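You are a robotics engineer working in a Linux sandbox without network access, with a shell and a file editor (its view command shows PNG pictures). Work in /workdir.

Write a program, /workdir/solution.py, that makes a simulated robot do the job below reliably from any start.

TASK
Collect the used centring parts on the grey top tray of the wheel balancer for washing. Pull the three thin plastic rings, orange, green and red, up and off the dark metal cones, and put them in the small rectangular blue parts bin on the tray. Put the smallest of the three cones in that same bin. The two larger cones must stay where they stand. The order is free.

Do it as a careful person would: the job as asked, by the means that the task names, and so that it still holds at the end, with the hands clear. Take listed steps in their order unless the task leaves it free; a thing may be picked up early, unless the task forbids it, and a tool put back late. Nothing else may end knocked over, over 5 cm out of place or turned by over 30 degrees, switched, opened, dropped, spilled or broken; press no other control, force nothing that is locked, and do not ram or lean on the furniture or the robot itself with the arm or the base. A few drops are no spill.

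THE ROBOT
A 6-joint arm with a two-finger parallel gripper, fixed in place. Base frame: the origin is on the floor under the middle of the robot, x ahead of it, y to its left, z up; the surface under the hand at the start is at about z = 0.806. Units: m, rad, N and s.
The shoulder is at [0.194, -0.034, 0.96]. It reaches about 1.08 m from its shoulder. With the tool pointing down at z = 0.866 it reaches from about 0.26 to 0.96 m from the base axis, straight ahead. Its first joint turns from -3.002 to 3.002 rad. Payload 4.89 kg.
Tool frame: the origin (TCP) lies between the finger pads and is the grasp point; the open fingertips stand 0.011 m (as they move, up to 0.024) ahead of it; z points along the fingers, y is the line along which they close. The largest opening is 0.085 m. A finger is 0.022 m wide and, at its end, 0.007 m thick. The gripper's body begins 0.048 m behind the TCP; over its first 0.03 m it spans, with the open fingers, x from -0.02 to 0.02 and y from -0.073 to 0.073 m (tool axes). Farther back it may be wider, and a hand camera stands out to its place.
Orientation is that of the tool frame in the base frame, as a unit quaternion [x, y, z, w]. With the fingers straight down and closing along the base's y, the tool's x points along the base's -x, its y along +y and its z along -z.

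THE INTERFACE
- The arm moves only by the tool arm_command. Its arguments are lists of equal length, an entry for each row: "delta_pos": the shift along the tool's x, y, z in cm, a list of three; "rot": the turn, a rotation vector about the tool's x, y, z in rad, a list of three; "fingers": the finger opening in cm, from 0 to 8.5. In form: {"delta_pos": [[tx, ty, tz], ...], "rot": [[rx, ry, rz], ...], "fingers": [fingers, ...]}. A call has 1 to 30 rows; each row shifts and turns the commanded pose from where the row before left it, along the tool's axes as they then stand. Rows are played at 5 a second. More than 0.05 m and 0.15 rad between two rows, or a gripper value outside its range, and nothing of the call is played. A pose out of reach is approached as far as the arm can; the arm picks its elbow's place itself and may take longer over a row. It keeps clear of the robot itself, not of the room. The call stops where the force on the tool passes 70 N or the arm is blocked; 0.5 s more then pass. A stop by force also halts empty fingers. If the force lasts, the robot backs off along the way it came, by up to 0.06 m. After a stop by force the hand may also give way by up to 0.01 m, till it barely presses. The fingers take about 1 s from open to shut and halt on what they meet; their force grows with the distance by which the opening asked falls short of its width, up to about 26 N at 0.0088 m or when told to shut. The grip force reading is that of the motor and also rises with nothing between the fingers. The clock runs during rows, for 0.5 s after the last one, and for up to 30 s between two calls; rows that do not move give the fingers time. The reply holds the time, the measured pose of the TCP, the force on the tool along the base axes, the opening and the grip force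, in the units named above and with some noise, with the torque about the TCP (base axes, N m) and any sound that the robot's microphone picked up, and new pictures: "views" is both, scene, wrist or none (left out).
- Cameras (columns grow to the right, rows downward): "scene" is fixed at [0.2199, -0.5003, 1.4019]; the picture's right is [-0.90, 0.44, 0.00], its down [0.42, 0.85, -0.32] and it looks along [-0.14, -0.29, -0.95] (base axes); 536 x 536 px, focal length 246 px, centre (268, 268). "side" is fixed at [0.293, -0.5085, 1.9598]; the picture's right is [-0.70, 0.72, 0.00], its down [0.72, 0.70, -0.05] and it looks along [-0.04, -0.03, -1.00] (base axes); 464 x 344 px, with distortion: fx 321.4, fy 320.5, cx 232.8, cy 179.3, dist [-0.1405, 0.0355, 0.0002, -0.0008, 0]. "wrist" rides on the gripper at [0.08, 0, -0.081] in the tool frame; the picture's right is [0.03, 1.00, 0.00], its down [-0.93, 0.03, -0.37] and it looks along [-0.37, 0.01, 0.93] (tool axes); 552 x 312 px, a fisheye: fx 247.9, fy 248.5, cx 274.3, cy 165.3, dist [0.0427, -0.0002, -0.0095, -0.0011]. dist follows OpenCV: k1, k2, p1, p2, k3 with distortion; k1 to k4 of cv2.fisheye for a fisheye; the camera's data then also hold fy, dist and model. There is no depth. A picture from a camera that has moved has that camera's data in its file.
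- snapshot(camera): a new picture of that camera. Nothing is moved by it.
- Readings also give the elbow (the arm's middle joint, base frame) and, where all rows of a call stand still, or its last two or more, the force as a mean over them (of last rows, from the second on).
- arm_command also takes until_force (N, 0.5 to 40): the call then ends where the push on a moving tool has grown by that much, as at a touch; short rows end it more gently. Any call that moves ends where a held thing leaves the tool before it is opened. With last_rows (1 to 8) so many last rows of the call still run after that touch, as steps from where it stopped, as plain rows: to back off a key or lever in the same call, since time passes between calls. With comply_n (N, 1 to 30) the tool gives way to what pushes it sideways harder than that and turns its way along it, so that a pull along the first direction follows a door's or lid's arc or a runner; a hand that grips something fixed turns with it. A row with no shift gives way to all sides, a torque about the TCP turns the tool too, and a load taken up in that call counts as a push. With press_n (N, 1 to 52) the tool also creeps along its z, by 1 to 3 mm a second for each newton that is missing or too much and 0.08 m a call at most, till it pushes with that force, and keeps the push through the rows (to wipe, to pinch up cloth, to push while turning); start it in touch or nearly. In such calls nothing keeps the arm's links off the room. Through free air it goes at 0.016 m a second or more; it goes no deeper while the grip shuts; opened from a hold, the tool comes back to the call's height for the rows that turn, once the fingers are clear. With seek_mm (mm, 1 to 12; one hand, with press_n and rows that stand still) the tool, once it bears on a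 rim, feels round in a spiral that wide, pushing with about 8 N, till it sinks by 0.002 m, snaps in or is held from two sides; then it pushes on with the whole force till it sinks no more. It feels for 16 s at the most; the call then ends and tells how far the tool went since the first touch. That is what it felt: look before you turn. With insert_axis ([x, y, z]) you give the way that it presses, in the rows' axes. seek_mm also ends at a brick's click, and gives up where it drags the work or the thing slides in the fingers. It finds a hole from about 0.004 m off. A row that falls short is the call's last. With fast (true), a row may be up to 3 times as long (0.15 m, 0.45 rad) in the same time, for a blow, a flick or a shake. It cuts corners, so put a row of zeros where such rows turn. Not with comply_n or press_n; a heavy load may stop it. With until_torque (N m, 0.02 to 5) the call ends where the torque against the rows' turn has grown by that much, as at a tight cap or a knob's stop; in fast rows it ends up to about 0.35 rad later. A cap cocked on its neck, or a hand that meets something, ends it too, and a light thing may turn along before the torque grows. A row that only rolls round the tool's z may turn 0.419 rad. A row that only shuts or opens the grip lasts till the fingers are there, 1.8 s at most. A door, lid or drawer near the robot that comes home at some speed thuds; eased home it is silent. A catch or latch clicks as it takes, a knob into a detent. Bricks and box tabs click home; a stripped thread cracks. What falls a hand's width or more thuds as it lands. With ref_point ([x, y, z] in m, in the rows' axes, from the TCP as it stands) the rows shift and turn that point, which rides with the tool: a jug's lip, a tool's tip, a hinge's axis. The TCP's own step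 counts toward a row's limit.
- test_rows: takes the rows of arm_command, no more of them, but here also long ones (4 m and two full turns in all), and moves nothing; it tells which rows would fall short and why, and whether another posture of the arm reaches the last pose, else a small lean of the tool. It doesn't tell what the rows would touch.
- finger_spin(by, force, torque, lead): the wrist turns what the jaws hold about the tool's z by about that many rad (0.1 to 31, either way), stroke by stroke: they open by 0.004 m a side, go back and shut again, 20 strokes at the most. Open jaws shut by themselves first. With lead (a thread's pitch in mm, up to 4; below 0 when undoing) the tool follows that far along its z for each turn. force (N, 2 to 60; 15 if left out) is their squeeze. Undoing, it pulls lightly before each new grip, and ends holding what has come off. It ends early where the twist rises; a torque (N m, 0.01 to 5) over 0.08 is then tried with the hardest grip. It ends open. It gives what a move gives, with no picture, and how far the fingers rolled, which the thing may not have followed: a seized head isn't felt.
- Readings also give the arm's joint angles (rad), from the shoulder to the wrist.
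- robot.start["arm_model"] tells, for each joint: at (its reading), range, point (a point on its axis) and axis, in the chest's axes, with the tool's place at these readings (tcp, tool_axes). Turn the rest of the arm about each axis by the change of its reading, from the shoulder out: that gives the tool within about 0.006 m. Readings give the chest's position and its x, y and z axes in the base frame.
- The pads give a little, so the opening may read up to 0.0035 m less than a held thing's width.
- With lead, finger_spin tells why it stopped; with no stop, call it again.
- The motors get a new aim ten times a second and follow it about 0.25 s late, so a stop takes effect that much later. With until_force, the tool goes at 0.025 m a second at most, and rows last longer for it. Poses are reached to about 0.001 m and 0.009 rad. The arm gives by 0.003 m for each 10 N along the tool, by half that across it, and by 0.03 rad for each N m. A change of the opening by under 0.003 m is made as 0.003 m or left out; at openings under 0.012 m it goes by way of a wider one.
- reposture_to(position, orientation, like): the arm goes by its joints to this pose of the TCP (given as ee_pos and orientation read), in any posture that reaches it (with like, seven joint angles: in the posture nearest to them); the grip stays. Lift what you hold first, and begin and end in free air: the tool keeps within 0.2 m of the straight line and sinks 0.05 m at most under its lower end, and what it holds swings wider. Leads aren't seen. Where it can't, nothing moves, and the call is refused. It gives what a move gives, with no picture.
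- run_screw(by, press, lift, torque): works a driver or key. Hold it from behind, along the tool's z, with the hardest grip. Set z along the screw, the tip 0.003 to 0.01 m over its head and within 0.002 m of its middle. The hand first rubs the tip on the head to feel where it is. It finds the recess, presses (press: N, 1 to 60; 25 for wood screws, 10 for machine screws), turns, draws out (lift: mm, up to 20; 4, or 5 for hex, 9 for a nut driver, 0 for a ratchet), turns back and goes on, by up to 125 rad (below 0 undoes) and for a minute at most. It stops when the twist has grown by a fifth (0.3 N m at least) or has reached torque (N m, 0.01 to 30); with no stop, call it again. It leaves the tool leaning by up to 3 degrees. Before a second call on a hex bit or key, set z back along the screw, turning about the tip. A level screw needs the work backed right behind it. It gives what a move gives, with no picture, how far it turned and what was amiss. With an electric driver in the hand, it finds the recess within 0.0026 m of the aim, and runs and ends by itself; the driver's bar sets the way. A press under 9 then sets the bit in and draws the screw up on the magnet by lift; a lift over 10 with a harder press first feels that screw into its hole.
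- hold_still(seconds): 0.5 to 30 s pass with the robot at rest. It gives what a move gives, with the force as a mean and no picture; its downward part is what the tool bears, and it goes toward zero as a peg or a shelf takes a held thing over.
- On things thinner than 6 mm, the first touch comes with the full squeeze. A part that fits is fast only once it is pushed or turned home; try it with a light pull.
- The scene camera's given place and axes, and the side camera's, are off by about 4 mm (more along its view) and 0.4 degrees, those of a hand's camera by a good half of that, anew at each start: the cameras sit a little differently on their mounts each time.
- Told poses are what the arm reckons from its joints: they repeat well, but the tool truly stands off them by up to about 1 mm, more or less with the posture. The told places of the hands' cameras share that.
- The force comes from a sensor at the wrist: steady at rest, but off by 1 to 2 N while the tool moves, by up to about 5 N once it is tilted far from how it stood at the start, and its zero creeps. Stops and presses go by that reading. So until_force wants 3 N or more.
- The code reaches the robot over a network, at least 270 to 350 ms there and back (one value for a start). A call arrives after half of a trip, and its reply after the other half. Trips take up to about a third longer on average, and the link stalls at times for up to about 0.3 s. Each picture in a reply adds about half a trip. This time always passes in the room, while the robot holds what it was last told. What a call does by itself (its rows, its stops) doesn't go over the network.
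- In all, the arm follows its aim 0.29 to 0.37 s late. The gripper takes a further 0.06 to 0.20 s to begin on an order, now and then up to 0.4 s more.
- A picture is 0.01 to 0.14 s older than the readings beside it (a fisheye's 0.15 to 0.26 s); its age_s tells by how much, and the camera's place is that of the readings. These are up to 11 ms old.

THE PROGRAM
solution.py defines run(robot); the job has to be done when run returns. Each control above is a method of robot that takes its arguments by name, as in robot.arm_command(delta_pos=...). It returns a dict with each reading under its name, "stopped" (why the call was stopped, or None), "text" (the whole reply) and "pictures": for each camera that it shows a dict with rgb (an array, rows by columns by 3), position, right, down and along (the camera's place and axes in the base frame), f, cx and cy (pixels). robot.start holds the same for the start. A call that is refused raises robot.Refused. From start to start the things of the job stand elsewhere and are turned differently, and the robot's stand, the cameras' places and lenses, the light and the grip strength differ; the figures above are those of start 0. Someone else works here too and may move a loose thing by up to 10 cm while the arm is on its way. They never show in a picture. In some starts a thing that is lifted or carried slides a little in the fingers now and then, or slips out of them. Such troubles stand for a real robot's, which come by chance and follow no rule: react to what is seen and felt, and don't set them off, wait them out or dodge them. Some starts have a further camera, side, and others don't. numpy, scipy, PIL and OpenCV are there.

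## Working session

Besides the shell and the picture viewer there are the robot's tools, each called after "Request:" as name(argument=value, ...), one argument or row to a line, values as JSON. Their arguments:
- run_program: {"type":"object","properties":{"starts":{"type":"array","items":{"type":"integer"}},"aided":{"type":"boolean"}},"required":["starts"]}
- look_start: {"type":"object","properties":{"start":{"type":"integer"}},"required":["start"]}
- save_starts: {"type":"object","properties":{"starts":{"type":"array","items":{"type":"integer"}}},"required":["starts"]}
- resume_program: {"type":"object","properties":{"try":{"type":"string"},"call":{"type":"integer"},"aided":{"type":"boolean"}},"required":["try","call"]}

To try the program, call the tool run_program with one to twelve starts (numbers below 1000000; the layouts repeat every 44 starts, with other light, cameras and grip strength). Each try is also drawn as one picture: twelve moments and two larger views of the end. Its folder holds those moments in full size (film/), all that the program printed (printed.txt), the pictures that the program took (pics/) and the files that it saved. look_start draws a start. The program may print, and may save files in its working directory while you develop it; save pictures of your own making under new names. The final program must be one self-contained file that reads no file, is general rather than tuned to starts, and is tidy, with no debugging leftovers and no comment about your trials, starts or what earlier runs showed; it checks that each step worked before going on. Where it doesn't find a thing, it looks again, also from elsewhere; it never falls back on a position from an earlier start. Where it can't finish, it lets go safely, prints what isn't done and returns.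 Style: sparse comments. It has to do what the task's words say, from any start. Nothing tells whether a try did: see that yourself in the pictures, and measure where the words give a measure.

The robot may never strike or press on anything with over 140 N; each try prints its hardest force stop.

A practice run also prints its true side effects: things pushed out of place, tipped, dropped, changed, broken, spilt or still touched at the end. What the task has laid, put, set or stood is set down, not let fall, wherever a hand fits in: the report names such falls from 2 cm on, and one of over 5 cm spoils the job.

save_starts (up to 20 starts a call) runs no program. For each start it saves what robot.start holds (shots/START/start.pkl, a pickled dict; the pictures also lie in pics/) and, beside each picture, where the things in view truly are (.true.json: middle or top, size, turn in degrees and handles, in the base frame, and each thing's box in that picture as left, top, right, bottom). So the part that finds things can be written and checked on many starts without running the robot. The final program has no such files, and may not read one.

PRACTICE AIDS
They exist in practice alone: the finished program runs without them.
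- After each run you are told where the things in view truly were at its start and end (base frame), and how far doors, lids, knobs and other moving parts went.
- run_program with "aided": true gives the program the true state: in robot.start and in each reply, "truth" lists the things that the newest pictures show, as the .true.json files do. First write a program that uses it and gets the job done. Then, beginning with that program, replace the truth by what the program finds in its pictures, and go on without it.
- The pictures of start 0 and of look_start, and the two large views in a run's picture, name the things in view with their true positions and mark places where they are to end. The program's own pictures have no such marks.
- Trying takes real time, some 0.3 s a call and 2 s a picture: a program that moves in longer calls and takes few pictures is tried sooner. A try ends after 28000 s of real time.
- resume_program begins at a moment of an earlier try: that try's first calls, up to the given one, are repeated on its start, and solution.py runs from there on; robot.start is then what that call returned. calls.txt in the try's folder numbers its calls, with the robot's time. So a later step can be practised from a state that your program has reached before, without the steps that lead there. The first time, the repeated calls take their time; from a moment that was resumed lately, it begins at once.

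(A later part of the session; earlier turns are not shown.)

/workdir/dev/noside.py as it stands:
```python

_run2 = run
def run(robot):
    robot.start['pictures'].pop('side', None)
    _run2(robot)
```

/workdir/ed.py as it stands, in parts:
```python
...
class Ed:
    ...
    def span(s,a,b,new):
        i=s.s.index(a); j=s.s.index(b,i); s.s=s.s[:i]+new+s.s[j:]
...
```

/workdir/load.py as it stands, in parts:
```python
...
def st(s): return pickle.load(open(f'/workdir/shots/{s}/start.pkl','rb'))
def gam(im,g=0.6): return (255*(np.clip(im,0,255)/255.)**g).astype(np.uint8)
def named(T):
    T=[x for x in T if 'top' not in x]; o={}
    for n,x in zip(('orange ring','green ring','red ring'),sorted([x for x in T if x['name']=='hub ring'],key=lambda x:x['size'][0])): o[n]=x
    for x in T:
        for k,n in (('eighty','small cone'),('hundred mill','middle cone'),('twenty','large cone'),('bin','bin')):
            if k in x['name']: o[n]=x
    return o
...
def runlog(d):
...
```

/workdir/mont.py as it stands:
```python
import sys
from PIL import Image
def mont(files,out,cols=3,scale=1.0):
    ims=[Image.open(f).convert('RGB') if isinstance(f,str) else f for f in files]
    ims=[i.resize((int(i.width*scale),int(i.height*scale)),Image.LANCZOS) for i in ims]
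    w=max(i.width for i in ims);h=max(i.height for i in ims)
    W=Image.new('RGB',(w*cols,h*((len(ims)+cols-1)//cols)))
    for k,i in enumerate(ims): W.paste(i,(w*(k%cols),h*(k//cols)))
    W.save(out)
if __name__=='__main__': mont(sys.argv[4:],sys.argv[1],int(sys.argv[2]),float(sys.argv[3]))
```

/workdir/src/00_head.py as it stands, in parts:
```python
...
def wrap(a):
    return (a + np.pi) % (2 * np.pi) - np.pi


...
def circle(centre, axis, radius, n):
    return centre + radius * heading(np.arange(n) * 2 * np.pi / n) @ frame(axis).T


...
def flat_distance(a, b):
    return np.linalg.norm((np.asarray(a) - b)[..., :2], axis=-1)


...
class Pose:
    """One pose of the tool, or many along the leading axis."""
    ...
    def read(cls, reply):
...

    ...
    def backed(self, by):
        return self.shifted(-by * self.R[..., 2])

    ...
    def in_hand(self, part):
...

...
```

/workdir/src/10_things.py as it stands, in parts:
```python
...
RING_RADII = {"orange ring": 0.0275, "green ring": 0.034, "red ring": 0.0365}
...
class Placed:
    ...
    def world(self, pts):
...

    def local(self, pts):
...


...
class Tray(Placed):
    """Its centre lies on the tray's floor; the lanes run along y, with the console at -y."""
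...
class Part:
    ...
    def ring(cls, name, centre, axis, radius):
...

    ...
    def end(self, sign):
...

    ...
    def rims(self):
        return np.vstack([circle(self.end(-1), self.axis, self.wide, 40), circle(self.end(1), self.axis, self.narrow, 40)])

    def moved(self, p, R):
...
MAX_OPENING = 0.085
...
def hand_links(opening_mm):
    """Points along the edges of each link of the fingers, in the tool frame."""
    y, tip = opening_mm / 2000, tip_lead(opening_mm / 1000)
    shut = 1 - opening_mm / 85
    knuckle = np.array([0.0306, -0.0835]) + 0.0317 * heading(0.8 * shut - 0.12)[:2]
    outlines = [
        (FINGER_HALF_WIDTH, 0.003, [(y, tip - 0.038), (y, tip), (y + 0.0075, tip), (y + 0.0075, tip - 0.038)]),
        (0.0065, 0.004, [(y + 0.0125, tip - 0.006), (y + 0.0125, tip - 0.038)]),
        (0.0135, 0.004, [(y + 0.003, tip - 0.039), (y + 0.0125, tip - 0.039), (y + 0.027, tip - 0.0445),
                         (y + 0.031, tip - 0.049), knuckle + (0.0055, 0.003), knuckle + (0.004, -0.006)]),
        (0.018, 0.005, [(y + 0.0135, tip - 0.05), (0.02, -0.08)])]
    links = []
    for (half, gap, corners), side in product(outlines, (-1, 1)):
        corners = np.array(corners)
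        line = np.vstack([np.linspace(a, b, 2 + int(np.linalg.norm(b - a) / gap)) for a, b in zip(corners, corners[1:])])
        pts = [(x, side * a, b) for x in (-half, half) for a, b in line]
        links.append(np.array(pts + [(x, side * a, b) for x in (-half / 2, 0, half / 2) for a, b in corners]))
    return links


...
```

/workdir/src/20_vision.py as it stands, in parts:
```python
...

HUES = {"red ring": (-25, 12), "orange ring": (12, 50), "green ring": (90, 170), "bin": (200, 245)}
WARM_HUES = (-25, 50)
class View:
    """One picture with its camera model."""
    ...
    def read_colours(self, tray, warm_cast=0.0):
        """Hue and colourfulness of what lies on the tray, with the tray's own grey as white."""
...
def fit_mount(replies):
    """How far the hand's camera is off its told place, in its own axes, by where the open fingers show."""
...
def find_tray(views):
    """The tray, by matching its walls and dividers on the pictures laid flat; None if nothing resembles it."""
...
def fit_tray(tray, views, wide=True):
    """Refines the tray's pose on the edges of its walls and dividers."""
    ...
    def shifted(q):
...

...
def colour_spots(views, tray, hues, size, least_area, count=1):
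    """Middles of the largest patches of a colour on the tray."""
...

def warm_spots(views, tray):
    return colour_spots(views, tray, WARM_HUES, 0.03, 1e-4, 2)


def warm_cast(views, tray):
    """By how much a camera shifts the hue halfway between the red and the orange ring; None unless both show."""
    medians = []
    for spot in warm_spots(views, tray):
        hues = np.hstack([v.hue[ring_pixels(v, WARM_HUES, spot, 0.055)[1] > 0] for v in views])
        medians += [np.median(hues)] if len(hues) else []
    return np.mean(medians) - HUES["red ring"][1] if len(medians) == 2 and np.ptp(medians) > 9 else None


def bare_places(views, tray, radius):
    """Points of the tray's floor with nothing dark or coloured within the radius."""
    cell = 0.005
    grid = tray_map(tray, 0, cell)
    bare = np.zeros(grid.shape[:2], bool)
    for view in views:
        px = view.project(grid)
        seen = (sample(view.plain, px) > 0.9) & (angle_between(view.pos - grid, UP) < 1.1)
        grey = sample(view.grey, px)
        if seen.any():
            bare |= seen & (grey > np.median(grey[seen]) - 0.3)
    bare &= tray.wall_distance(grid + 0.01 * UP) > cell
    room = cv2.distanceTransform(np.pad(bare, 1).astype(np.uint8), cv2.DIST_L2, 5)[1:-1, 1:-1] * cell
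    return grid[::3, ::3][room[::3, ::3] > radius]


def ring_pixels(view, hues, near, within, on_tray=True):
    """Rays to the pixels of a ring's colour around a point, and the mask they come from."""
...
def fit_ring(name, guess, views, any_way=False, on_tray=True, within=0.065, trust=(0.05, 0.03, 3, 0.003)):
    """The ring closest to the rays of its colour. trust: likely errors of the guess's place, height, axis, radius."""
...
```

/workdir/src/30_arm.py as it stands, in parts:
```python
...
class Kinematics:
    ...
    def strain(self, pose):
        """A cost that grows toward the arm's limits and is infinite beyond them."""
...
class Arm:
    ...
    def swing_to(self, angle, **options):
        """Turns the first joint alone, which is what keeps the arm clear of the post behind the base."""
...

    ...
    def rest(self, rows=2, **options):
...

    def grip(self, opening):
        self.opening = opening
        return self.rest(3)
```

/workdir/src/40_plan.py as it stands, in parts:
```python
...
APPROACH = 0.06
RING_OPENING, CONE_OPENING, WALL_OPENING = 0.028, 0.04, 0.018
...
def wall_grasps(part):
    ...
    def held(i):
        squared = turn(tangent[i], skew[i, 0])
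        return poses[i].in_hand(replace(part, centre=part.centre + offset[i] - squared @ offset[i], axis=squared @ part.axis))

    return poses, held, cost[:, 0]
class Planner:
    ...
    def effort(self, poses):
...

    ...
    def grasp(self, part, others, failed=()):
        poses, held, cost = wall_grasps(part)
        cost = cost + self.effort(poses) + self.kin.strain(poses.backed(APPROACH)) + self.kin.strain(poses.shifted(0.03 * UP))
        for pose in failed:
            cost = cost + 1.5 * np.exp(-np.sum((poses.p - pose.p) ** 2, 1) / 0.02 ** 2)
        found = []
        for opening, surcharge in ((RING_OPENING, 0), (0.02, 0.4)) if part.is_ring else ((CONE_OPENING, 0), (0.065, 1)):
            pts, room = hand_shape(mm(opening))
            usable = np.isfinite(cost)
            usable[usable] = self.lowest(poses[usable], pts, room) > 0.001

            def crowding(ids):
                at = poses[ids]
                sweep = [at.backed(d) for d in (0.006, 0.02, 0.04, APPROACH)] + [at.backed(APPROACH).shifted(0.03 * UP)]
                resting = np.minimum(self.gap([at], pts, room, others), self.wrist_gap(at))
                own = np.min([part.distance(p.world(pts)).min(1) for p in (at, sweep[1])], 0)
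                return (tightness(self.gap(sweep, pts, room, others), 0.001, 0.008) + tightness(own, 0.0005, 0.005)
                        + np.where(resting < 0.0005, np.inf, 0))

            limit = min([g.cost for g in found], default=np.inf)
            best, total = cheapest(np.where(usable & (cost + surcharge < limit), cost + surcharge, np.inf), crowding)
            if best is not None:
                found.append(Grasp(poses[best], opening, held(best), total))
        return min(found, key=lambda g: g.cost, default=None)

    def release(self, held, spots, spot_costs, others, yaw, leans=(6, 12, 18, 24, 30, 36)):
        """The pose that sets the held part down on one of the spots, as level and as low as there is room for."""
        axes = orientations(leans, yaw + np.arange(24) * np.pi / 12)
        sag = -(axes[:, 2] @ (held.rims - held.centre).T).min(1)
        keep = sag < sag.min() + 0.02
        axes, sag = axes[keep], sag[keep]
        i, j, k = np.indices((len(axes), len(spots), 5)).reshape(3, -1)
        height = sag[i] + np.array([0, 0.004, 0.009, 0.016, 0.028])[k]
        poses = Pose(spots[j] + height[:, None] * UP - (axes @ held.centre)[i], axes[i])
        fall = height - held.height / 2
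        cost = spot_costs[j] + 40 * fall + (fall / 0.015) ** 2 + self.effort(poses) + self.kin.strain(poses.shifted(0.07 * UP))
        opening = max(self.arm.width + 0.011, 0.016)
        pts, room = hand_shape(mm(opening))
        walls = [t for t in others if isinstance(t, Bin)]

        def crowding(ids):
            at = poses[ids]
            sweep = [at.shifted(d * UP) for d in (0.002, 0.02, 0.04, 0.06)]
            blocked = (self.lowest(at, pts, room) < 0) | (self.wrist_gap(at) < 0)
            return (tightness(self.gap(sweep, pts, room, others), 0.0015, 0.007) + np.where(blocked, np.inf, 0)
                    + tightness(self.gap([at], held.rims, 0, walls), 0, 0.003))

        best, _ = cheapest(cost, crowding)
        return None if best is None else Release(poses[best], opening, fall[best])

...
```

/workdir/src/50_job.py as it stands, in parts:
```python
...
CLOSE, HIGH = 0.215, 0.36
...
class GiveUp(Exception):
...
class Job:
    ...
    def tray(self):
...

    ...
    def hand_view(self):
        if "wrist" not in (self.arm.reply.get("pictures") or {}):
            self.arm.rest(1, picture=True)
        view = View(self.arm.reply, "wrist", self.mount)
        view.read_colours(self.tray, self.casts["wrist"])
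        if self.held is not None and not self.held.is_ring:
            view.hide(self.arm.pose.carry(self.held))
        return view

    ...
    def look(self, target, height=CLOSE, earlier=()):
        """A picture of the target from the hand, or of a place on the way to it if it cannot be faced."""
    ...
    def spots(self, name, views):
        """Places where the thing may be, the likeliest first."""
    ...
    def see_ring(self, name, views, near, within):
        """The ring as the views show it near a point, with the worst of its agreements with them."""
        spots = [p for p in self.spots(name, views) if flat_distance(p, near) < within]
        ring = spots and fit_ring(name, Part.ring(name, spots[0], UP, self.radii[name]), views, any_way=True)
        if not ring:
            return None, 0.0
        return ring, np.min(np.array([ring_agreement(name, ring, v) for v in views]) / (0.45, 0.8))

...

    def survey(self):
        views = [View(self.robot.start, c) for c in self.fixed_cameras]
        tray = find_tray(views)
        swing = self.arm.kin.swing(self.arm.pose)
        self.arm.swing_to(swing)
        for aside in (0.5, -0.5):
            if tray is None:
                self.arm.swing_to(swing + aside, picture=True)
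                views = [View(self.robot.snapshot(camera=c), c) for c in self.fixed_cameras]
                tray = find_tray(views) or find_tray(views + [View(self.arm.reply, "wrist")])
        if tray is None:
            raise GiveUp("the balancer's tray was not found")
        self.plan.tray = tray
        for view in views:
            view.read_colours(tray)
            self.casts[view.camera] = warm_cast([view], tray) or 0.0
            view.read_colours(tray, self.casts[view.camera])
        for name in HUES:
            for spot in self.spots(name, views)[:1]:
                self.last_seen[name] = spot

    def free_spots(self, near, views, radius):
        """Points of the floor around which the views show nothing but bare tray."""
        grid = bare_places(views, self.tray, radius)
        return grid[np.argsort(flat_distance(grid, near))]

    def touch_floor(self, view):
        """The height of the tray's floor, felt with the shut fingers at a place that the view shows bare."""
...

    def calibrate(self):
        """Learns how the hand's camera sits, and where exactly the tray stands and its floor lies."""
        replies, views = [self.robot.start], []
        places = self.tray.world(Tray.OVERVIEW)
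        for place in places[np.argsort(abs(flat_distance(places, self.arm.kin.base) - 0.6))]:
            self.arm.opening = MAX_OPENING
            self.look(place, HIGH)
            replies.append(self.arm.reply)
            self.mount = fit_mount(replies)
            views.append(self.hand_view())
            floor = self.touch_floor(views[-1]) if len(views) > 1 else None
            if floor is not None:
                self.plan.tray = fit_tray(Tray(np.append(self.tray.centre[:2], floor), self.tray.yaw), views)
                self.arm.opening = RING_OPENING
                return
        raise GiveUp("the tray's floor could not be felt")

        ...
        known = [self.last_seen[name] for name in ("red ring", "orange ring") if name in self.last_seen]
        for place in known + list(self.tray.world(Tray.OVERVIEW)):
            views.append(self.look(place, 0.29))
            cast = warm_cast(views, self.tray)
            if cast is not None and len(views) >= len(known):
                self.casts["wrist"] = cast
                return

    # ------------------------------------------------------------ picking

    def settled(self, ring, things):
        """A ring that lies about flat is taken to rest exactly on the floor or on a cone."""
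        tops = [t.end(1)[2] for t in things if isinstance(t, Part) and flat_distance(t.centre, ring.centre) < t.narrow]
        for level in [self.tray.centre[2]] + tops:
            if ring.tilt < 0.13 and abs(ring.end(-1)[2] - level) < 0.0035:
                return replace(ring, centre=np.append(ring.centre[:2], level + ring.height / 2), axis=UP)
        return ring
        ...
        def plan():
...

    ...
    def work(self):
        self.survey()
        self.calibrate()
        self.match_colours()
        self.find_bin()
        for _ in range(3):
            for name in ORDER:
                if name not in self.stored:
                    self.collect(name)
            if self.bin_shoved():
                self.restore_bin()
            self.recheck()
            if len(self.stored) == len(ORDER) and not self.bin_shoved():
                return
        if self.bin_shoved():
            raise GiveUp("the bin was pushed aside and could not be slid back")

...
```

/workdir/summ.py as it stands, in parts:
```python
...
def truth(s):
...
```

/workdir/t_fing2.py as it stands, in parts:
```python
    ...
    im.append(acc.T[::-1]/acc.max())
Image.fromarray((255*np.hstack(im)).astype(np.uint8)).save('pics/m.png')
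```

```bash
cd /workdir && cat > solution.py <<'E'
def run(robot):
    r = robot.hold_still(seconds=0.5)
E
python3 - <<'E'
import pickle,glob,re,os
import numpy as np
for d in sorted(glob.glob('runs/017_*')+glob.glob('runs/019_*')+glob.glob('runs/023_*')+glob.glob('runs/028_*')+glob.glob('runs/029_*')):
    if not os.path.exists(d+'/trace.txt'): continue
    T=open(d+'/trace.txt').read()
    if 'left the tool' not in T: 
        print(d[5:], ' '.join('%.0f'%(1e3*float(w)) for w in re.findall(r'grip \[0.0000\] -> \w+ w ([\d.]+)',T))); continue
    L={r['n']:r for r in pickle.load(open(d+'/log.pkl','rb'))}
    s=''
    for l in T.split('\n'):
        m=re.search(r'locate \[(\w+) (\w+)\]',l)
        if m: nm=m.group(1)[0]
        m=re.search(r'#(\d+) grip \[0.0000\] -> \w+ w ([\d.]+)',l)
        if m: g=int(m.group(1)); s+=' | %s %.0f'%(nm,1e3*float(m.group(2)))
        m=re.search(r'#(\d+) STOP stopped in row (\d+).*left the tool',l)
        if m:
            n=int(m.group(1)); dp=np.subtract(L[n]['ee_pos'],L[g]['ee_pos'])
            s+=' SLIP t%.1f up%.0f side%.0f'%(L[n]['clock']-L[g]['clock'],1e3*dp[2],1e3*np.hypot(*dp[:2]))
    print(d[5:],s)
E
```

```text
017_start10 12 10 12 19
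017_start11 5 12 4 19
017_start12 15 10 4 19
017_start13 13 12 4 19
017_start14 10 4 4 19
017_start15 6 4 10 20
017_start16 12 4 4 19
017_start17  | o 4 | g 12 | r 4 SLIP t8.6 up54 side328 | r 4 | s 19
017_start18 12 4 4 0 18
017_start19 12 9 12 19
017_start21  | o 12 SLIP t9.6 up102 side166 | o 10 | g 12 | r 4 SLIP t7.4 up60 side188 | r 4 | s 19
017_start22  | o 6 | g 13 | r 4 SLIP t9.7 up68 side444 | r 4 SLIP t6.6 up98 side18 | r 0 | r 4 | s 18
019_start22  | o 6 | g 14 | r 4 | s 18 | s 42 SLIP t11.7 up101 side509 | s 19
019_start23 10 4 7 19
019_start24  | o 13 | g 0 | g 4 | r 5 SLIP t2.3 up28 side0 | r 4 | s 19
019_start25 4 8 4 0 19
019_start26 13 12 4 19
019_start27 10 5 6 18
019_start28  | o 8 SLIP t17.1 up100 side328 | g 12 | r 4 | s 18 SLIP t6.7 up98 side80 | s 18
019_start29 4 12 4 19
019_start30 12 12 8 19
019_start32 12 4 12 18
019_start33  | o 9 | g 8 | r 4 | s 18 SLIP t2.7 up24 side0
019_start34  | o 4 | g 4 | r 14 | s 18 SLIP t8.3 up101 side300 | s 19 SLIP t7.1 up101 side105 | s 44
023_start35 12 4 4 19
023_start36  | o 4 SLIP t15.2 up52 side236 | g 11 | r 4 | s 19
023_start37  | o 4 SLIP t7.6 up98 side196 | o 4 SLIP t10.3 up105 side166 | g 12 | r 4 SLIP t6.9 up56 side194 | r 4 | s 20
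023_start39 4 4 4 19
023_start40  | o 4 | g 4 | r 4 | s 18 SLIP t10.2 up103 side448
023_start41  | o 8 | g 5 | r 4 SLIP t6.4 up55 side108 | r 4 | s 20 SLIP t2.6 up23 side1 SLIP t6.6 up101 side40 | s 19
023_start43 
023_start50 12 12 11 18
023_start56 12 4 4 19
023_start57  | o 4 SLIP t6.3 up98 side38 | o 10 | g 4 | r 4 | s 18
023_start58 10 4 4 19
023_start66  | o 9 | g 12 SLIP t8.0 up79 side177 | g 4 | r 4 | s 18
028_start107  | o 4 SLIP t2.2 up30 side0 | o 10 | g 10 | r 12 | s 19 SLIP t2.5 up31 side0 | s 18 SLIP t8.0 up98 side116 | s 19 SLIP t6.0 up98 side5 | s 19 SLIP t6.1 up100 side8 | s 18
028_start131 11 4 4 18
028_start175  | o 4 SLIP t8.3 up60 side301 | o 12 | g 12 | r 4 | s 18
028_start45 4 12 4 18
028_start49 12 4 4 19
028_start52 10 4 4 19
028_start53 4 4 4 18
028_start61 4 12 7 19
028_start62 4 12 4 19
028_start63  | o 12 | g 4 | r 12 | s 19 SLIP t2.8 up30 side0 | s 18 SLIP t2.7 up26 side0 | s 19
028_start87 9 12 4 19
028_start92  | o 4 | g 13 | r 12 | s 19 SLIP t8.0 up99 side172 | s 19
029_start14 11 4 4 19
029_start175  | g 4 SLIP t8.5 up53 side239 | g 4 SLIP t10.8 up98 side86 | g 12 | r 12 | r 11 | s 18
029_start20  | o 10 SLIP t1.6 up12 side2 | o 10 | o 12 | g 12 | r 4 | s 18 SLIP t24.0 up38 side588
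029_start42 4 4 8 19
029_start43 4 12 12 19
029_start69 11 12 4 19
```

Request:
resume_program(
  try="029_start175",
  call=35,
)

```text
start 175: the program ran to its end; ended at 120 s after 1 calls; force stops 0; side effects: none; picture: runs/033_start175/film.png
truly, at the start (base frame, m): hub ring middle [0.364, -0.737, 0.854], turned -84.0 degrees; blue weight bin top [0.138, -0.907, 0.809], turned 142.0 degrees; hub ring middle [0.648, -0.601, 0.854], turned 35.0 degrees; hub ring middle [0.122, -0.574, 0.854], turned 152.0 degrees; blue weight bin middle [0.138, -0.907, 0.842], turned 142.0 degrees; eighty millimetre centring cone middle [0.131, -0.569, 0.828], turned 74.0 degrees; one hundred millimetre centring cone middle [0.371, -0.738, 0.828], turned -170.0 degrees; one hundred twenty millimetre centring cone middle [0.653, -0.608, 0.828], turned -63.0 degrees; wide wheel balancer distance arm middle [0.036, -0.396, 0.809], slid to -0.0 (shut 0.0, open 0.18)
truly, at the end (base frame, m): hub ring middle [0.224, -0.838, 0.811], turned -165.0 degrees; blue weight bin top [0.138, -0.907, 0.809], turned 142.0 degrees; hub ring middle [0.648, -0.601, 0.854], turned 35.0 degrees; hub ring middle [0.122, -0.574, 0.854], turned 152.0 degrees; blue weight bin middle [0.138, -0.907, 0.842], turned 142.0 degrees; eighty millimetre centring cone middle [0.131, -0.569, 0.828], turned 74.0 degrees; one hundred millimetre centring cone middle [0.371, -0.738, 0.828], turned -170.0 degrees; one hundred twenty millimetre centring cone middle [0.653, -0.608, 0.828], turned -63.0 degrees; wide wheel balancer shaft middle [-0.128, -0.75, 0.706], turned to -0.0 degrees (shut 0.0, open 360.0); wide wheel balancer clamp switch middle [0.347, -1.122, 0.866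], turned to -0.0 degrees (shut 0.0, open 90.0)
truly, parts that move: wide wheel balancer distance arm slides from 0 (shut) to 180 (open) mm: -0 at the start, -0 to -0 on the way, -0 at the end; wide wheel balancer shaft turns from 0 (shut) to 360 (open) degrees: -0 at the start, -0 to -0 on the way, -0 at the end; wide wheel balancer clamp switch turns from 0 (shut) to 90 (open) degrees: -0 at the start, -0 to -0 on the way, -0 at the end; wide wheel balancer stop button slides from 0 (shut) to 4 (open) mm: -0 at the start, -0 to -0 on the way, -0 at the end; wide wheel balancer start button slides from 0 (shut) to 4 (open) mm: -0 at the start, -0 to -0 on the way, -0 at the end
```

Request:
resume_program(
  try="029_start175",
  call=59,
)

```text
start 175: the program ran to its end; ended at 195 s after 1 calls; force stops 0; side effects: bin30 is still touched; weights18 was dropped, not set down; hub ring was let fall 11 cm into its place; picture: runs/034_start175/film.png
truly, at the start (base frame, m): hub ring middle [0.364, -0.737, 0.854], turned -84.0 degrees; blue weight bin top [0.138, -0.907, 0.809], turned 142.0 degrees; hub ring middle [0.648, -0.601, 0.854], turned 35.0 degrees; hub ring middle [0.122, -0.574, 0.854], turned 152.0 degrees; blue weight bin middle [0.138, -0.907, 0.842], turned 142.0 degrees; eighty millimetre centring cone middle [0.131, -0.569, 0.828], turned 74.0 degrees; one hundred millimetre centring cone middle [0.371, -0.738, 0.828], turned -170.0 degrees; one hundred twenty millimetre centring cone middle [0.653, -0.608, 0.828], turned -63.0 degrees; wide wheel balancer distance arm middle [0.036, -0.396, 0.809], slid to -0.0 (shut 0.0, open 0.18)
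truly, at the end (base frame, m): hub ring middle [0.14, -0.922, 0.834], turned -26.0 degrees; blue weight bin top [0.144, -0.905, 0.809], turned 140.0 degrees; hub ring middle [0.648, -0.601, 0.854], turned 35.0 degrees; hub ring middle [0.122, -0.574, 0.854], turned 152.0 degrees; blue weight bin middle [0.144, -0.905, 0.842], turned 140.0 degrees; eighty millimetre centring cone middle [0.131, -0.569, 0.828], turned 74.0 degrees; one hundred millimetre centring cone middle [0.371, -0.738, 0.828], turned -170.0 degrees; one hundred twenty millimetre centring cone middle [0.653, -0.608, 0.828], turned -63.0 degrees; wide wheel balancer shaft middle [-0.128, -0.75, 0.706], turned to -0.0 degrees (shut 0.0, open 360.0); wide wheel balancer clamp switch middle [0.347, -1.122, 0.866], turned to -0.0 degrees (shut 0.0, open 90.0)
truly, parts that move: wide wheel balancer distance arm slides from 0 (shut) to 180 (open) mm: -0 at the start, -0 to -0 on the way, -0 at the end; wide wheel balancer shaft turns from 0 (shut) to 360 (open) degrees: -0 at the start, -0 to -0 on the way, -0 at the end; wide wheel balancer clamp switch turns from 0 (shut) to 90 (open) degrees: -0 at the start, -0 to -0 on the way, -0 at the end; wide wheel balancer stop button slides from 0 (shut) to 4 (open) mm: -0 at the start, -0 to -0 on the way, -0 at the end; wide wheel balancer start button slides from 0 (shut) to 4 (open) mm: -0 at the start, -0 to -0 on the way, -0 at the end
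```

```bash
cd /workdir && cat > t_creep.py <<'E'
from load import *
ims={0:[],1:[]}
for d in sorted(glob.glob('runs/019_*')+glob.glob('runs/023_*')+glob.glob('runs/028_*')+glob.glob('runs/029_*')):
    T=open(d+'/trace.txt').read()
    L={r['n']:r for r in pickle.load(open(d+'/log.pkl','rb'))}
    sizes=sorted({x['size'][0] for r in L.values() for x in r.get('truth') or [] if x['name']=='hub ring'})
    s=''
    def tr(n,nm):
        for x in L[n].get('truth') or []:
            if nm=='s' and 'eighty' in x['name'] and 'centre' in x: return x
            if nm!='s' and x['name']=='hub ring' and x['size'][0]==sizes['ogr'.index(nm)]: return x
    for l in T.split('\n'):
        m=re.search(r'locate \[(\w+) (\w+)\]',l)
        if m: nm=m.group(1)[0]
        m=re.search(r'#(\d+) still_there',l)
        if m: h=int(m.group(1))
        m=re.search(r'#(\d+) grip \[0.0000\] -> \w+ w ([\d.]+)',l)
        if m: g=int(m.group(1)); w=float(m.group(2))
        m=re.search(r'#(\d+) view_with_load',l)
        if m:
            n=int(m.group(1)); a,b=tr(h,nm),tr(n,nm)
            if a and b:
                P,Q=Pose.read(L[g]),Pose.read(L[n])
                pa,pb=(a['centre']-P.p)@P.R,(b['centre']-Q.p)@Q.R
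                s+=' | %s w%.0f>%.0f d%s t%s>%s'%(nm,1e3*w,1e3*L[n]['width'],','.join('%.0f'%v for v in 1e3*(pb-pa)),a.get('tilt'),b.get('tilt'))
                if nm=='g' and a.get('tilt') in (0,180): ims[int(w>0.007)].append(Image.fromarray(gam(L[n]['pictures']['wrist']['rgb'][150:312,150:400],0.7)))
    print(d[5:].replace('start',''),'S' if 'left the tool' in T else '-',s.replace('-0,','0,'))
mont(ims[0][:4]+ims[1][:4],'pics/m.png',4,1.5)
E
python3 t_creep.py
```

```text
019_22 S  | o w6>4 d3,4,-0 t0>17 | g w14>14 d1,-2,-2 t61>26 | r w4>4 d5,-2,-0 t0>12 | s w18>18 d0,0,0 t0>6 | s w19>19 d0,2,1 t0>6
019_23 -  | o w10>10 d1,1,-0 t180>180 | r w7>7 d7,-3,-0 t0>1 | s w19>19 d0,1,-0 t0>0
019_24 S  | o w13>12 d0,0,-0 t180>180 | r w4>4 d4,3,-0 t0>0 | s w19>18 d1,-1,0 t0>0
019_25 -  | o w4>4 d0,0,0 t180>180 | g w8>4 d7,3,0 t0>1 | r w4>4 d6,4,0 t0>1 | s w19>18 d2,2,1 t0>3
019_26 -  | o w13>13 d0,0,0 t180>180 | g w12>12 d8,0,-6 t58>10 | r w4>4 d-9,6,-0 t0>0 | s w19>19 d2,2,-0 t0>0
019_27 -  | o w10>10 d-2,1,-0 t0>18 | g w5>4 d-10,-3,2 t40>7 | r w6>4 d-5,2,-3 t43>18 | s w18>18 d2,0,1 t0>18
019_28 S  | o w8>4 d2,1,1 t180>174 | r w4>4 d10,2,8 t0>6 | s w18>18 d1,1,0 t0>1
019_29 -  | o w4>4 d4,1,-1 t180>180 | g w12>11 d5,-2,0 t180>180 | r w4>4 d-6,-5,0 t0>1 | s w19>18 d1,0,0 t0>2
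019_30 -  | o w12>10 d-1,-1,0 t0>6 | g w12>12 d4,0,-3 t56>4 | r w8>8 d-7,0,-1 t0>6 | s w19>19 d-1,-1,1 t0>0
019_32 -  | o w12>12 d0,0,0 t180>178 | g w4>4 d-3,1,-1 t0>0 | r w12>12 d1,1,0 t0>0 | s w18>18 d0,1,-0 t0>0
019_33 S  | o w9>6 d-3,-2,0 t0>1 | g w8>6 d5,0,-0 t0>0 | r w4>4 d5,3,1 t0>0 | s w18>11 d0,5,20 t0>1 | s w18>10 d1,5,20 t0>1 | s w18>10 d1,6,20 t0>1 | s w18>10 d1,5,21 t0>1
019_34 S  | o w4>4 d-3,1,2 t180>174 | g w4>4 d1,-2,4 t0>6 | r w14>14 d-5,0,-3 t46>4 | s w44>44 d0,0,0 t112>108
023_35 -  | o w12>12 d2,0,-1 t180>180 | r w4>4 d-5,-3,1 t0>0 | s w19>19 d0,0,-0 t0>0
023_36 S  | g w11>11 d-3,-1,-0 t180>179 | r w4>4 d-3,-4,1 t0>0 | s w19>19 d1,-1,-1 t0>0
023_37 S  | r w4>4 d-1,-3,-1 t0>12 | s w20>20 d2,0,-0 t0>6
023_39 -  | o w4>4 d-4,0,-0 t180>180 | g w4>4 d0,-2,-0 t0>0 | r w4>4 d3,2,0 t0>0 | s w19>19 d0,1,-0 t0>0
023_40 S  | o w4>4 d0,-1,-0 t180>168 | r w4>4 d5,4,-0 t0>6
023_41 S  | o w8>4 d-2,0,-3 t90>165 | g w5>4 d-2,-1,2 t90>13 | r w4>4 d4,-5,14 t47>9 | s w19>17 d0,-2,2 t0>10
023_43 - 
023_50 -  | o w12>12 d-3,-1,1 t180>172 | r w11>11 d4,0,-0 t0>1 | s w18>18 d0,2,-0 t0>0
023_56 -  | o w12>12 d3,-1,-1 t133>170 | g w4>4 d1,-4,-0 t180>180 | r w4>4 d-6,2,-1 t0>4 | s w19>19 d1,-2,0 t0>0
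023_57 S  | g w4>4 d-8,-5,2 t0>2 | r w4>4 d5,3,-0 t0>0 | s w18>14 d0,4,6 t0>5
023_58 -  | o w10>10 d-1,-2,0 t180>179 | g w4>4 d-1,2,0 t0>0 | r w4>4 d-1,-2,1 t0>0 | s w19>19 d1,0,0 t0>0
023_66 S  | o w9>8 d-3,-1,-0 t0>18 | r w4>4 d4,-2,1 t0>12 | s w18>18 d0,2,0 t0>6
028_107 S  | o w10>10 d-2,0,0 t180>180 | g w10>10 d-2,-2,-0 t180>180 | r w12>10 d-4,-2,-0 t0>0 | s w18>17 d2,3,-0 t0>3
028_131 -  | o w11>11 d-1,0,-0 t0>6 | g w4>4 d-3,1,-0 t0>7 | r w4>4 d5,2,-0 t0>6 | s w18>17 d1,2,-1 t0>12
028_175 S  | o w12>11 d3,1,-0 t180>179 | g w12>12 d1,0,-1 t0>6 | r w4>4 d7,-4,-0 t0>6 | s w18>17 d1,-2,-1 t0>12
028_45 -  | o w4>4 d-3,1,-1 t0>6 | g w12>12 d-2,-1,-0 t0>6 | r w4>4 d10,-3,-1 t0>6 | s w18>18 d0,-1,-0 t0>6
028_49 -  | o w12>12 d2,0,-0 t180>175 | g w4>4 d4,2,-0 t0>6 | r w4>4 d-4,-1,0 t0>6 | s w19>19 d0,1,-0 t0>6
028_52 -  | o w10>10 d-1,0,0 t0>1 | g w4>4 d-8,-4,0 t180>180 | r w4>4 d8,-2,0 t0>0 | s w19>19 d0,0,-1 t0>0
028_53 -  | o w4>4 d-1,0,-0 t0>18 | g w4>4 d-7,3,0 t180>168 | r w4>4 d-5,3,-6 t0>16 | s w18>17 d1,-3,-1 t0>12
028_61 -  | o w4>4 d0,0,-1 t0>0 | g w12>12 d-3,0,-0 t0>1 | r w7>7 d-5,-4,0 t0>0 | s w19>19 d-2,2,0 t0>1
028_62 -  | o w4>4 d0,-2,-0 t0>1 | g w12>12 d0,0,-1 t0>0 | r w4>4 d8,0,-0 t0>0 | s w19>19 d1,-1,-0 t0>0
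028_63 S  | o w12>11 d1,-1,-0 t180>180 | r w12>10 d-2,-1,0 t0>0 | s w19>15 d1,-2,6 t0>7
028_87 -  | o w9>9 d-2,1,-1 t0>6 | g w12>12 d-1,1,-0 t0>6 | r w4>4 d3,-3,-0 t0>6 | s w19>19 d0,0,0 t0>6
028_92 S  | o w4>4 d0,1,-0 t90>21 | g w13>13 d-4,-1,-3 t53>3 | r w12>12 d2,2,0 t0>0 | s w19>19 d0,-1,0 t0>0
029_14 -  | o w11>11 d-1,1,-0 t180>174 | g w4>4 d-5,1,-0 t0>1 | r w4>4 d-1,-2,1 t0>0 | s w19>19 d-1,0,0 t0>0
029_175 S  | g w12>11 d-2,-1,-1 t180>179 | r w12>12 d-1,2,-1 t0>6 | r w11>4 d-19,368,57 t0>0 | s w18>14 d1,4,6 t0>4
029_20 S  | o w12>12 d0,-1,-0 t0>30 | g w12>11 d7,0,-6 t59>25 | r w4>4 d8,-2,-0 t0>24 | s w18>17 d1,4,0 t0>34
029_42 -  | o w4>4 d2,-2,-0 t0>30 | g w4>4 d-1,3,0 t0>36 | r w8>8 d-5,1,-0 t0>30 | s w19>19 d-1,1,0 t0>30
029_43 -  | o w4>4 d-2,-2,-1 t0>6 | g w12>12 d1,0,-1 t0>7 | r w12>12 d-1,0,-1 t0>6 | s w19>19 d0,1,0 t0>6
029_69 -  | o w11>11 d-1,-1,-2 t90>18 | g w12>12 d1,-1,1 t0>0 | r w4>4 d9,2,1 t0>0 | s w19>18 d-1,1,-2 t0>5
```

View /workdir/pics/m.png

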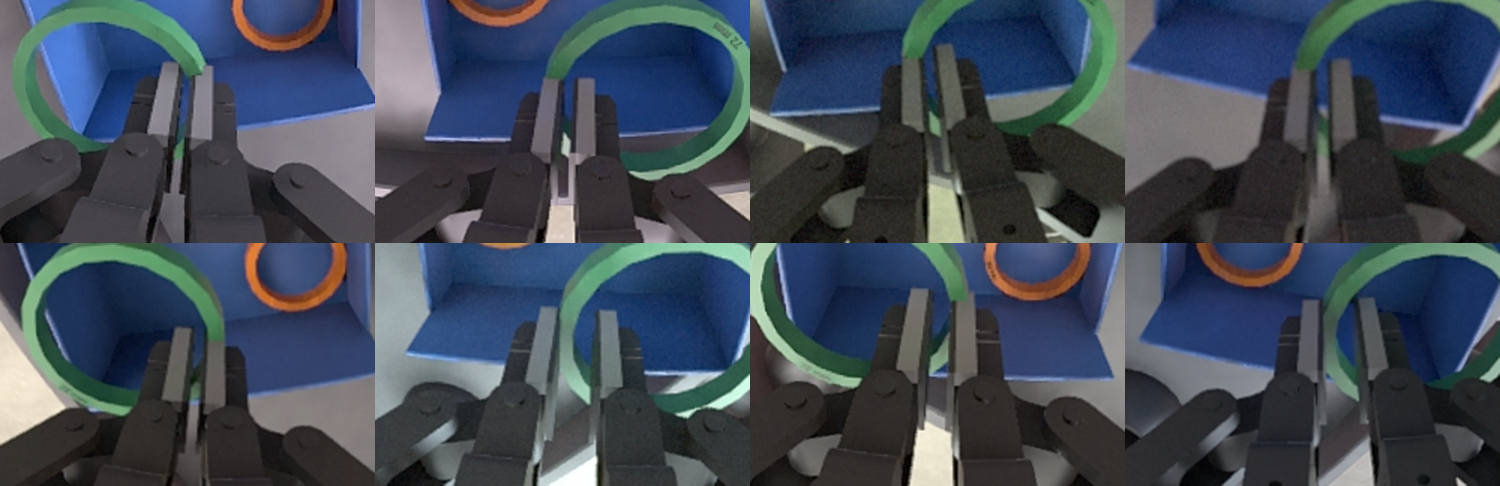

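```bash
cd /workdir && cat > t_tray2.py <<'E'
from load import *
from multiprocessing import Pool
cv2.setNumThreads(1)
def one(d):
    try: by,V,tray,mount=runlog(d)
    except Exception: return None
    T=open(d+'/trace.txt').read()
    m=re.findall(r'tray \[\s*(\S+)\s+(\S+)\s*\] (\S+)',T)
    if not m: return None
    a=np.median(np.array(m,float),0)/1e3; ref=Tray(np.array([a[0],a[1],tray.centre[2]]),a[2])
    nc=int(re.search(r'#(\d+) calibrate',T).group(1))
    W=[View(by[n],'wrist',mount) for n in range(0,nc) if 'wrist' in (by[n].get('pictures') or {})]
    S=View(by[0],'scene')
    def e(t): return 'None' if t is None else '%4.0f %4.0f %4.0f'%(*(1e3*ref.local(t.centre)[:2]),1e3*wrap(t.yaw-ref.yaw))
    def bad(t): return t is None or flat_distance(t.centre,ref.centre)>0.02 or abs(wrap(t.yaw-ref.yaw))>0.025
    ts=[find_tray([S]),find_tray([S]+W[1:]),find_tray([S]+W),find_tray([S,View(by[0],'side')]+W[1:])]
    return '%-12s'%d[5:].replace('start','')+' | '.join(e(t) for t in ts) if any(bad(t) for t in ts) else None
ds=sorted(glob.glob('runs/017_*')+glob.glob('runs/019_*')+glob.glob('runs/023_*')+glob.glob('runs/027_*')+glob.glob('runs/028_*'))
with Pool(4) as p:
    for o in p.imap(one,ds):
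        if o: print(o)
print(len(ds))
E
python3 t_tray2.py
```

```text
017_14       -25   13    4 |  -22    3   -8 |   10    2   -3 |    3    4  -13
019_26         5   27    4 |   -3    1    1 |   -6    1   -6 |    7    1   12
027_43         2   31    8 |   -1   -2    3 |   -1   -2    4 |   -2   -2    2
027_70        -4   10  -35 |   -2    9  -28 |    1    2    4 |   -0    1    1
028_175      -20 -101  -36 |  -11   -7  -18 |  -11   -6  -18 |   -4   -6   -3
028_45        -8  -20   15 |   -5    1   -2 |   -5    1   -4 |   -5    2    0
028_49        10   22    6 |    1    1    3 |   -2    1    2 |    4  -10   -4
54
```

```bash
cd /workdir && cp -r src src_bak2 && python3 - <<'E'
import re,glob,collections
R=collections.defaultdict(list)
for d in glob.glob('runs/017_*')+glob.glob('runs/019_*')+glob.glob('runs/023_*')+glob.glob('runs/028_*'):
    for n,r in re.findall(r'locate \[(\w+ ring)\] -> \[Part\(.*? r([\d.]+)\)',open(d+'/trace.txt').read()): R[n].append(float(r)-2.75)
for n,k in (('orange ring',27.5),('green ring',34),('red ring',36.5)): print(n,min(R[n])/k,max(R[n])/k)
from ed import Ed
with Ed('src/20_vision.py') as e:
    e.span('def warm_spots(views, tray):','def bare_places','''def warm_cast(views, tray):
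    """By how much a camera shifts the hue halfway between the red and the orange ring; None unless both show."""
    medians = []
    for spot in colour_spots(views, tray, WARM_HUES, 0.03, 1e-4, 2):
        hues = np.hstack([v.hue[ring_pixels(v, WARM_HUES, spot, 0.055)[1] > 0] for v in views])
        medians += [np.median(hues)] if len(hues) else []
    if len(medians) < 2 or np.ptp(medians) < 9:
        return None
    cast = np.mean(medians) - HUES["red ring"][1]
    return cast if abs(cast) < 12 else None


''')
E
grep -n "def bare_places" src/20_vision.py; cat ed.py; awk 'length>120{print FILENAME": "FNR": "length}' src/*.py
```

```text
orange ring 0.9290909090909091 1.1218181818181818
green ring 0.9073529411764706 1.0544117647058824
red ring 0.921917808219178 1.0726027397260274
267:def bare_places(views, tray, radius):
import re
class Ed:
    def __init__(s,p): s.p=p; s.s=open(p).read()
    def __call__(s,a,b,many=False):
        assert s.s.count(a)>=1,('missing',a)
        assert many or s.s.count(a)==1,(a,s.s.count(a))
        s.s=s.s.replace(a,b)
    def span(s,a,b,new):
        i=s.s.index(a); j=s.s.index(b,i); s.s=s.s[:i]+new+s.s[j:]
    def __enter__(s): return s
    def __exit__(s,t,*a):
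        if t is None: open(s.p,'w').write(s.s)
src/10_things.py: 133: 123
src/10_things.py: 180: 121
src/40_plan.py: 76: 126
src/40_plan.py: 157: 126
src/40_plan.py: 190: 127
src/50_job.py: 299: 122
```

```bash
cd /workdir && python3 - <<'E'
from ed import Ed
with Ed('src/50_job.py') as e:
    e.span('    def survey(self):','    def free_spots','''    def survey(self):
        """Finds the tray roughly, and returns the views that showed it."""
        views = [View(self.robot.start, c) for c in self.robot.start["pictures"]]
        swing = self.arm.kin.swing(self.arm.pose)
        self.arm.swing_to(swing)
        for aside in (0, 0.5, -0.5):
            if aside:
                self.arm.swing_to(swing + aside)
                views = [View(self.robot.snapshot(camera=c), c) for c in self.fixed_cameras]
                views.append(View(self.arm.picture(), "wrist"))
            self.plan.tray = find_tray(views) or find_tray([v for v in views if not v.on_hand])
            if self.tray is not None:
                return views
        raise GiveUp("the balancer's tray was not found")

''')
    e.span('    def calibrate(self):','    # ------------------------------------------------------------ picking','''    def calibrate(self, first_views):
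        """Learns how the hand's camera sits, and where exactly the tray stands and its floor lies."""
        replies, views = [self.robot.start], []
        distances = flat_distance(self.tray.world(Tray.OVERVIEW), self.arm.kin.base)
        for place in Tray.OVERVIEW[np.argsort(abs(distances - 0.6))]:
            self.arm.opening = MAX_OPENING
            self.look(self.tray.world(place), HIGH)
            replies.append(self.arm.reply)
            self.mount = fit_mount(replies)
            views.append(self.hand_view())
            self.plan.tray = find_tray(first_views + views) or self.tray
            floor = self.touch_floor(self.hand_view()) if len(views) > 1 else None
            if floor is not None:
                self.plan.tray = fit_tray(Tray(np.append(self.tray.centre[:2], floor), self.tray.yaw), views)
                self.arm.opening = RING_OPENING
                return
        raise GiveUp("the tray's floor could not be felt")

    def match_colours(self, fixed_views):
        """Has each camera see both the red and the orange ring, so that it can tell them apart."""
        for view in fixed_views:
            view.read_colours(self.tray)
            self.casts[view.camera] = warm_cast([view], self.tray) or 0.0
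            view.read_colours(self.tray, self.casts[view.camera])
        self.last_seen = {name: spot for name in HUES for spot in self.spots(name, fixed_views)[:1]}
        views = []
        known = [self.last_seen[name] for name in ("red ring", "orange ring") if name in self.last_seen]
        for place in known + list(self.tray.world(Tray.OVERVIEW)):
            views.append(self.look(place, 0.29))
            cast = warm_cast(views, self.tray)
            if cast is not None and len(views) >= len(known):
                self.casts["wrist"] = cast
                return

''')
    e('''        self.survey()
        self.calibrate()
        self.match_colours()
''','''        first_views = self.survey()
        self.calibrate(first_views)
        self.match_colours([v for v in first_views if not v.on_hand])
''')
    e('''        if "wrist" not in (self.arm.reply.get("pictures") or {}):
            self.arm.rest(1, picture=True)
        view = View(self.arm.reply, "wrist", self.mount)
''','''        view = View(self.arm.picture(), "wrist", self.mount)
''')
    e('''        if not ring:
            return None, 0.0
''','''        if not ring or abs(ring.radius / RING_RADII[name] - 1) > 0.35:
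            return None, 0.0
''')
with Ed('src/30_arm.py') as e:
    e('''    def grip(self, opening):''','''    def picture(self):
        """A reply with a picture from the hand as it now stands."""
        while "wrist" not in (self.reply.get("pictures") or {}):
            self.rest(1, picture=True)
        return self.reply

    def grip(self, opening):'''.replace('while','if'))
with Ed('src/10_things.py') as e:
    e('''        return np.vstack([circle(self.end(-1), self.axis, self.wide, 40), circle(self.end(1), self.axis, self.narrow, 40)])
''','''        return np.vstack([circle(self.end(s), self.axis, r, 40) for s, r in ((-1, self.wide), (1, self.narrow))])
''')
    e('''        line = np.vstack([np.linspace(a, b, 2 + int(np.linalg.norm(b - a) / gap)) for a, b in zip(corners, corners[1:])])
''','''        line = np.vstack([np.linspace(a, b, 2 + int(np.linalg.norm(b - a) / gap))
                          for a, b in zip(corners, corners[1:])])
''')
with Ed('src/40_plan.py') as e:
    e('''        return poses[i].in_hand(replace(part, centre=part.centre + offset[i] - squared @ offset[i], axis=squared @ part.axis))
''','''        centre = part.centre + offset[i] - squared @ offset[i]
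        return poses[i].in_hand(replace(part, centre=centre, axis=squared @ part.axis))
''')
    e('''        cost = cost + self.effort(poses) + self.kin.strain(poses.backed(APPROACH)) + self.kin.strain(poses.shifted(0.03 * UP))
''','''        cost += self.effort(poses) + self.kin.strain(poses.backed(APPROACH)) + self.kin.strain(poses.shifted(0.03 * UP))
''')
    e('''            cost = cost + 1.5 * np.exp(''','''            cost += 1.5 * np.exp(''')
    e('''        cost = spot_costs[j] + 40 * fall + (fall / 0.015) ** 2 + self.effort(poses) + self.kin.strain(poses.shifted(0.07 * UP))
''','''        cost = spot_costs[j] + 40 * fall + (fall / 0.015) ** 2
        cost += self.effort(poses) + self.kin.strain(poses.shifted(0.07 * UP))
''')
E
awk 'length>120{print FILENAME": "FNR": "length}' src/*.py
cat > t_survey2.py <<'E'
from load import *
from multiprocessing import Pool
cv2.setNumThreads(1)
def one(s):
    S=st(s); T=named(truth(s)); out=''; ref=None
    for cams in (('scene','side'),('scene','side','wrist'),('scene','wrist')):
        V=[View(S,c) for c in cams if c in S['pictures']]
        tray=find_tray(V); o=''
        if tray is None: out+=f' {cams} NO TRAY'; continue
        if ref is None:
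            ref=tray
            loc=[tray.local(np.array(T[n]['centre'])) for n in ('bin','large cone')]
            if not(-0.32<loc[0][0]<-0.19 and 0.16<loc[1][0]<0.32): o+=' odd tray %s'%np.round(loc,2)[:,:2].tolist()
        elif flat_distance(ref.centre,tray.centre)>0.02 or abs(wrap(ref.yaw-tray.yaw))>0.03: o+=' tray off %.0f %.2f'%(1e3*flat_distance(ref.centre,tray.centre),wrap(ref.yaw-tray.yaw))
        if o: out+=f' {cams}'+o
    if 'side' not in S['pictures']: out+=' NOSIDE'
    return f'{s}{out}' if out else None
ss=[int(a) for a in sys.argv[1:]] or sorted(int(d) for d in os.listdir('shots'))
with Pool(4) as p:
    for o in p.imap(one,ss):
        if o: print(o)
print(len(ss),'checked')
E
python3 t_survey2.py; ls shots | tr '\n' ' '
```

```text
src/50_job.py: 297: 122
14 ('scene', 'wrist') tray off 27 -0.01
43 ('scene', 'wrist') tray off 37 -0.01
49 ('scene', 'wrist') tray off 22 -0.01
80 checked
0 1 10 107 11 12 125 13 131 135 136 139 14 15 16 17 175 18 19 2 20 21 219 22 23 24 25 26 263 27 28 29 3 30 31 32 33 34 35 36 37 38 39 4 40 41 42 43 44 45 46 47 48 49 5 50 51 52 53 54 55 56 57 58 59 6 60 61 62 63 64 65 7 8 81 87 9 91 92 95 
```

Request:
save_starts(
  starts=[5000,5001,5002,5003,5004,20005,20006,20007,100008,100009,100010,333311,333312,500013,500014,777715,777716,999917,999918,999999],
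)

```text
shots/5000: start.pkl, pics/000_scene.true.json, pics/000_wrist.true.json, pics/000_side.true.json
shots/5001: start.pkl, pics/000_scene.true.json, pics/000_wrist.true.json, pics/000_side.true.json
shots/5002: start.pkl, pics/000_scene.true.json, pics/000_wrist.true.json, pics/000_side.true.json
shots/5003: start.pkl, pics/000_scene.true.json, pics/000_wrist.true.json, pics/000_side.true.json
shots/5004: start.pkl, pics/000_scene.true.json, pics/000_wrist.true.json, pics/000_side.true.json
shots/20005: start.pkl, pics/000_scene.true.json, pics/000_wrist.true.json, pics/000_side.true.json
shots/20006: start.pkl, pics/000_scene.true.json, pics/000_wrist.true.json, pics/000_side.true.json
shots/20007: start.pkl, pics/000_scene.true.json, pics/000_wrist.true.json, pics/000_side.true.json
shots/100008: start.pkl, pics/000_scene.true.json, pics/000_wrist.true.json, pics/000_side.true.json
shots/100009: start.pkl, pics/000_scene.true.json, pics/000_wrist.true.json, pics/000_side.true.json
shots/100010: start.pkl, pics/000_scene.true.json, pics/000_wrist.true.json, pics/000_side.true.json
shots/333311: start.pkl, pics/000_scene.true.json, pics/000_wrist.true.json, pics/000_side.true.json
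shots/333312: start.pkl, pics/000_scene.true.json, pics/000_wrist.true.json, pics/000_side.true.json
shots/500013: start.pkl, pics/000_scene.true.json, pics/000_wrist.true.json, pics/000_side.true.json
shots/500014: start.pkl, pics/000_scene.true.json, pics/000_wrist.true.json, pics/000_side.true.json
shots/777715: start.pkl, pics/000_scene.true.json, pics/000_wrist.true.json, pics/000_side.true.json
shots/777716: start.pkl, pics/000_scene.true.json, pics/000_wrist.true.json, pics/000_side.true.json
shots/999917: start.pkl, pics/000_scene.true.json, pics/000_wrist.true.json, pics/000_side.true.json
shots/999918: start.pkl, pics/000_scene.true.json, pics/000_wrist.true.json, pics/000_side.true.json
shots/999999: start.pkl, pics/000_scene.true.json, pics/000_wrist.true.json, pics/000_side.true.json
```

```bash
cd /workdir && python3 - <<'E'
from ed import Ed
with Ed('src/50_job.py') as e:
    e('''            ring = fit_ring(name, part, [view], on_tray=False, within=part.wide + 0.02, trust=(0.004, 0.003, 0.3, 0.0003))
''','''            ring = fit_ring(name, part, [view], on_tray=False, within=part.wide + 0.02,
                            trust=(0.004, 0.003, 0.3, 0.0003))
''')
E
S="5000 5001 5002 5003 5004 20005 20006 20007 100008 100009 100010 333311 333312 500013 500014 777715 777716 999917 999918 999999"; python3 t_survey2.py $S; python3 - $S <<'E'
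from load import *
mont([Image.fromarray(st(s)['pictures']['scene']['rgb']).resize((260,200)) for s in sys.argv[1:]],'pics/m.png',5,1)
print({(st(s)['pictures']['wrist']['rgb'].shape,st(s)['pictures']['wrist'].get('model')) for s in os.listdir('shots')})
E
cat src/*.py dev/wrap.py dev/noside.py > solution.py; python3 -m py_compile solution.py
```

```text
20 checked
{((312, 552, 3), 'fisheye')}
```

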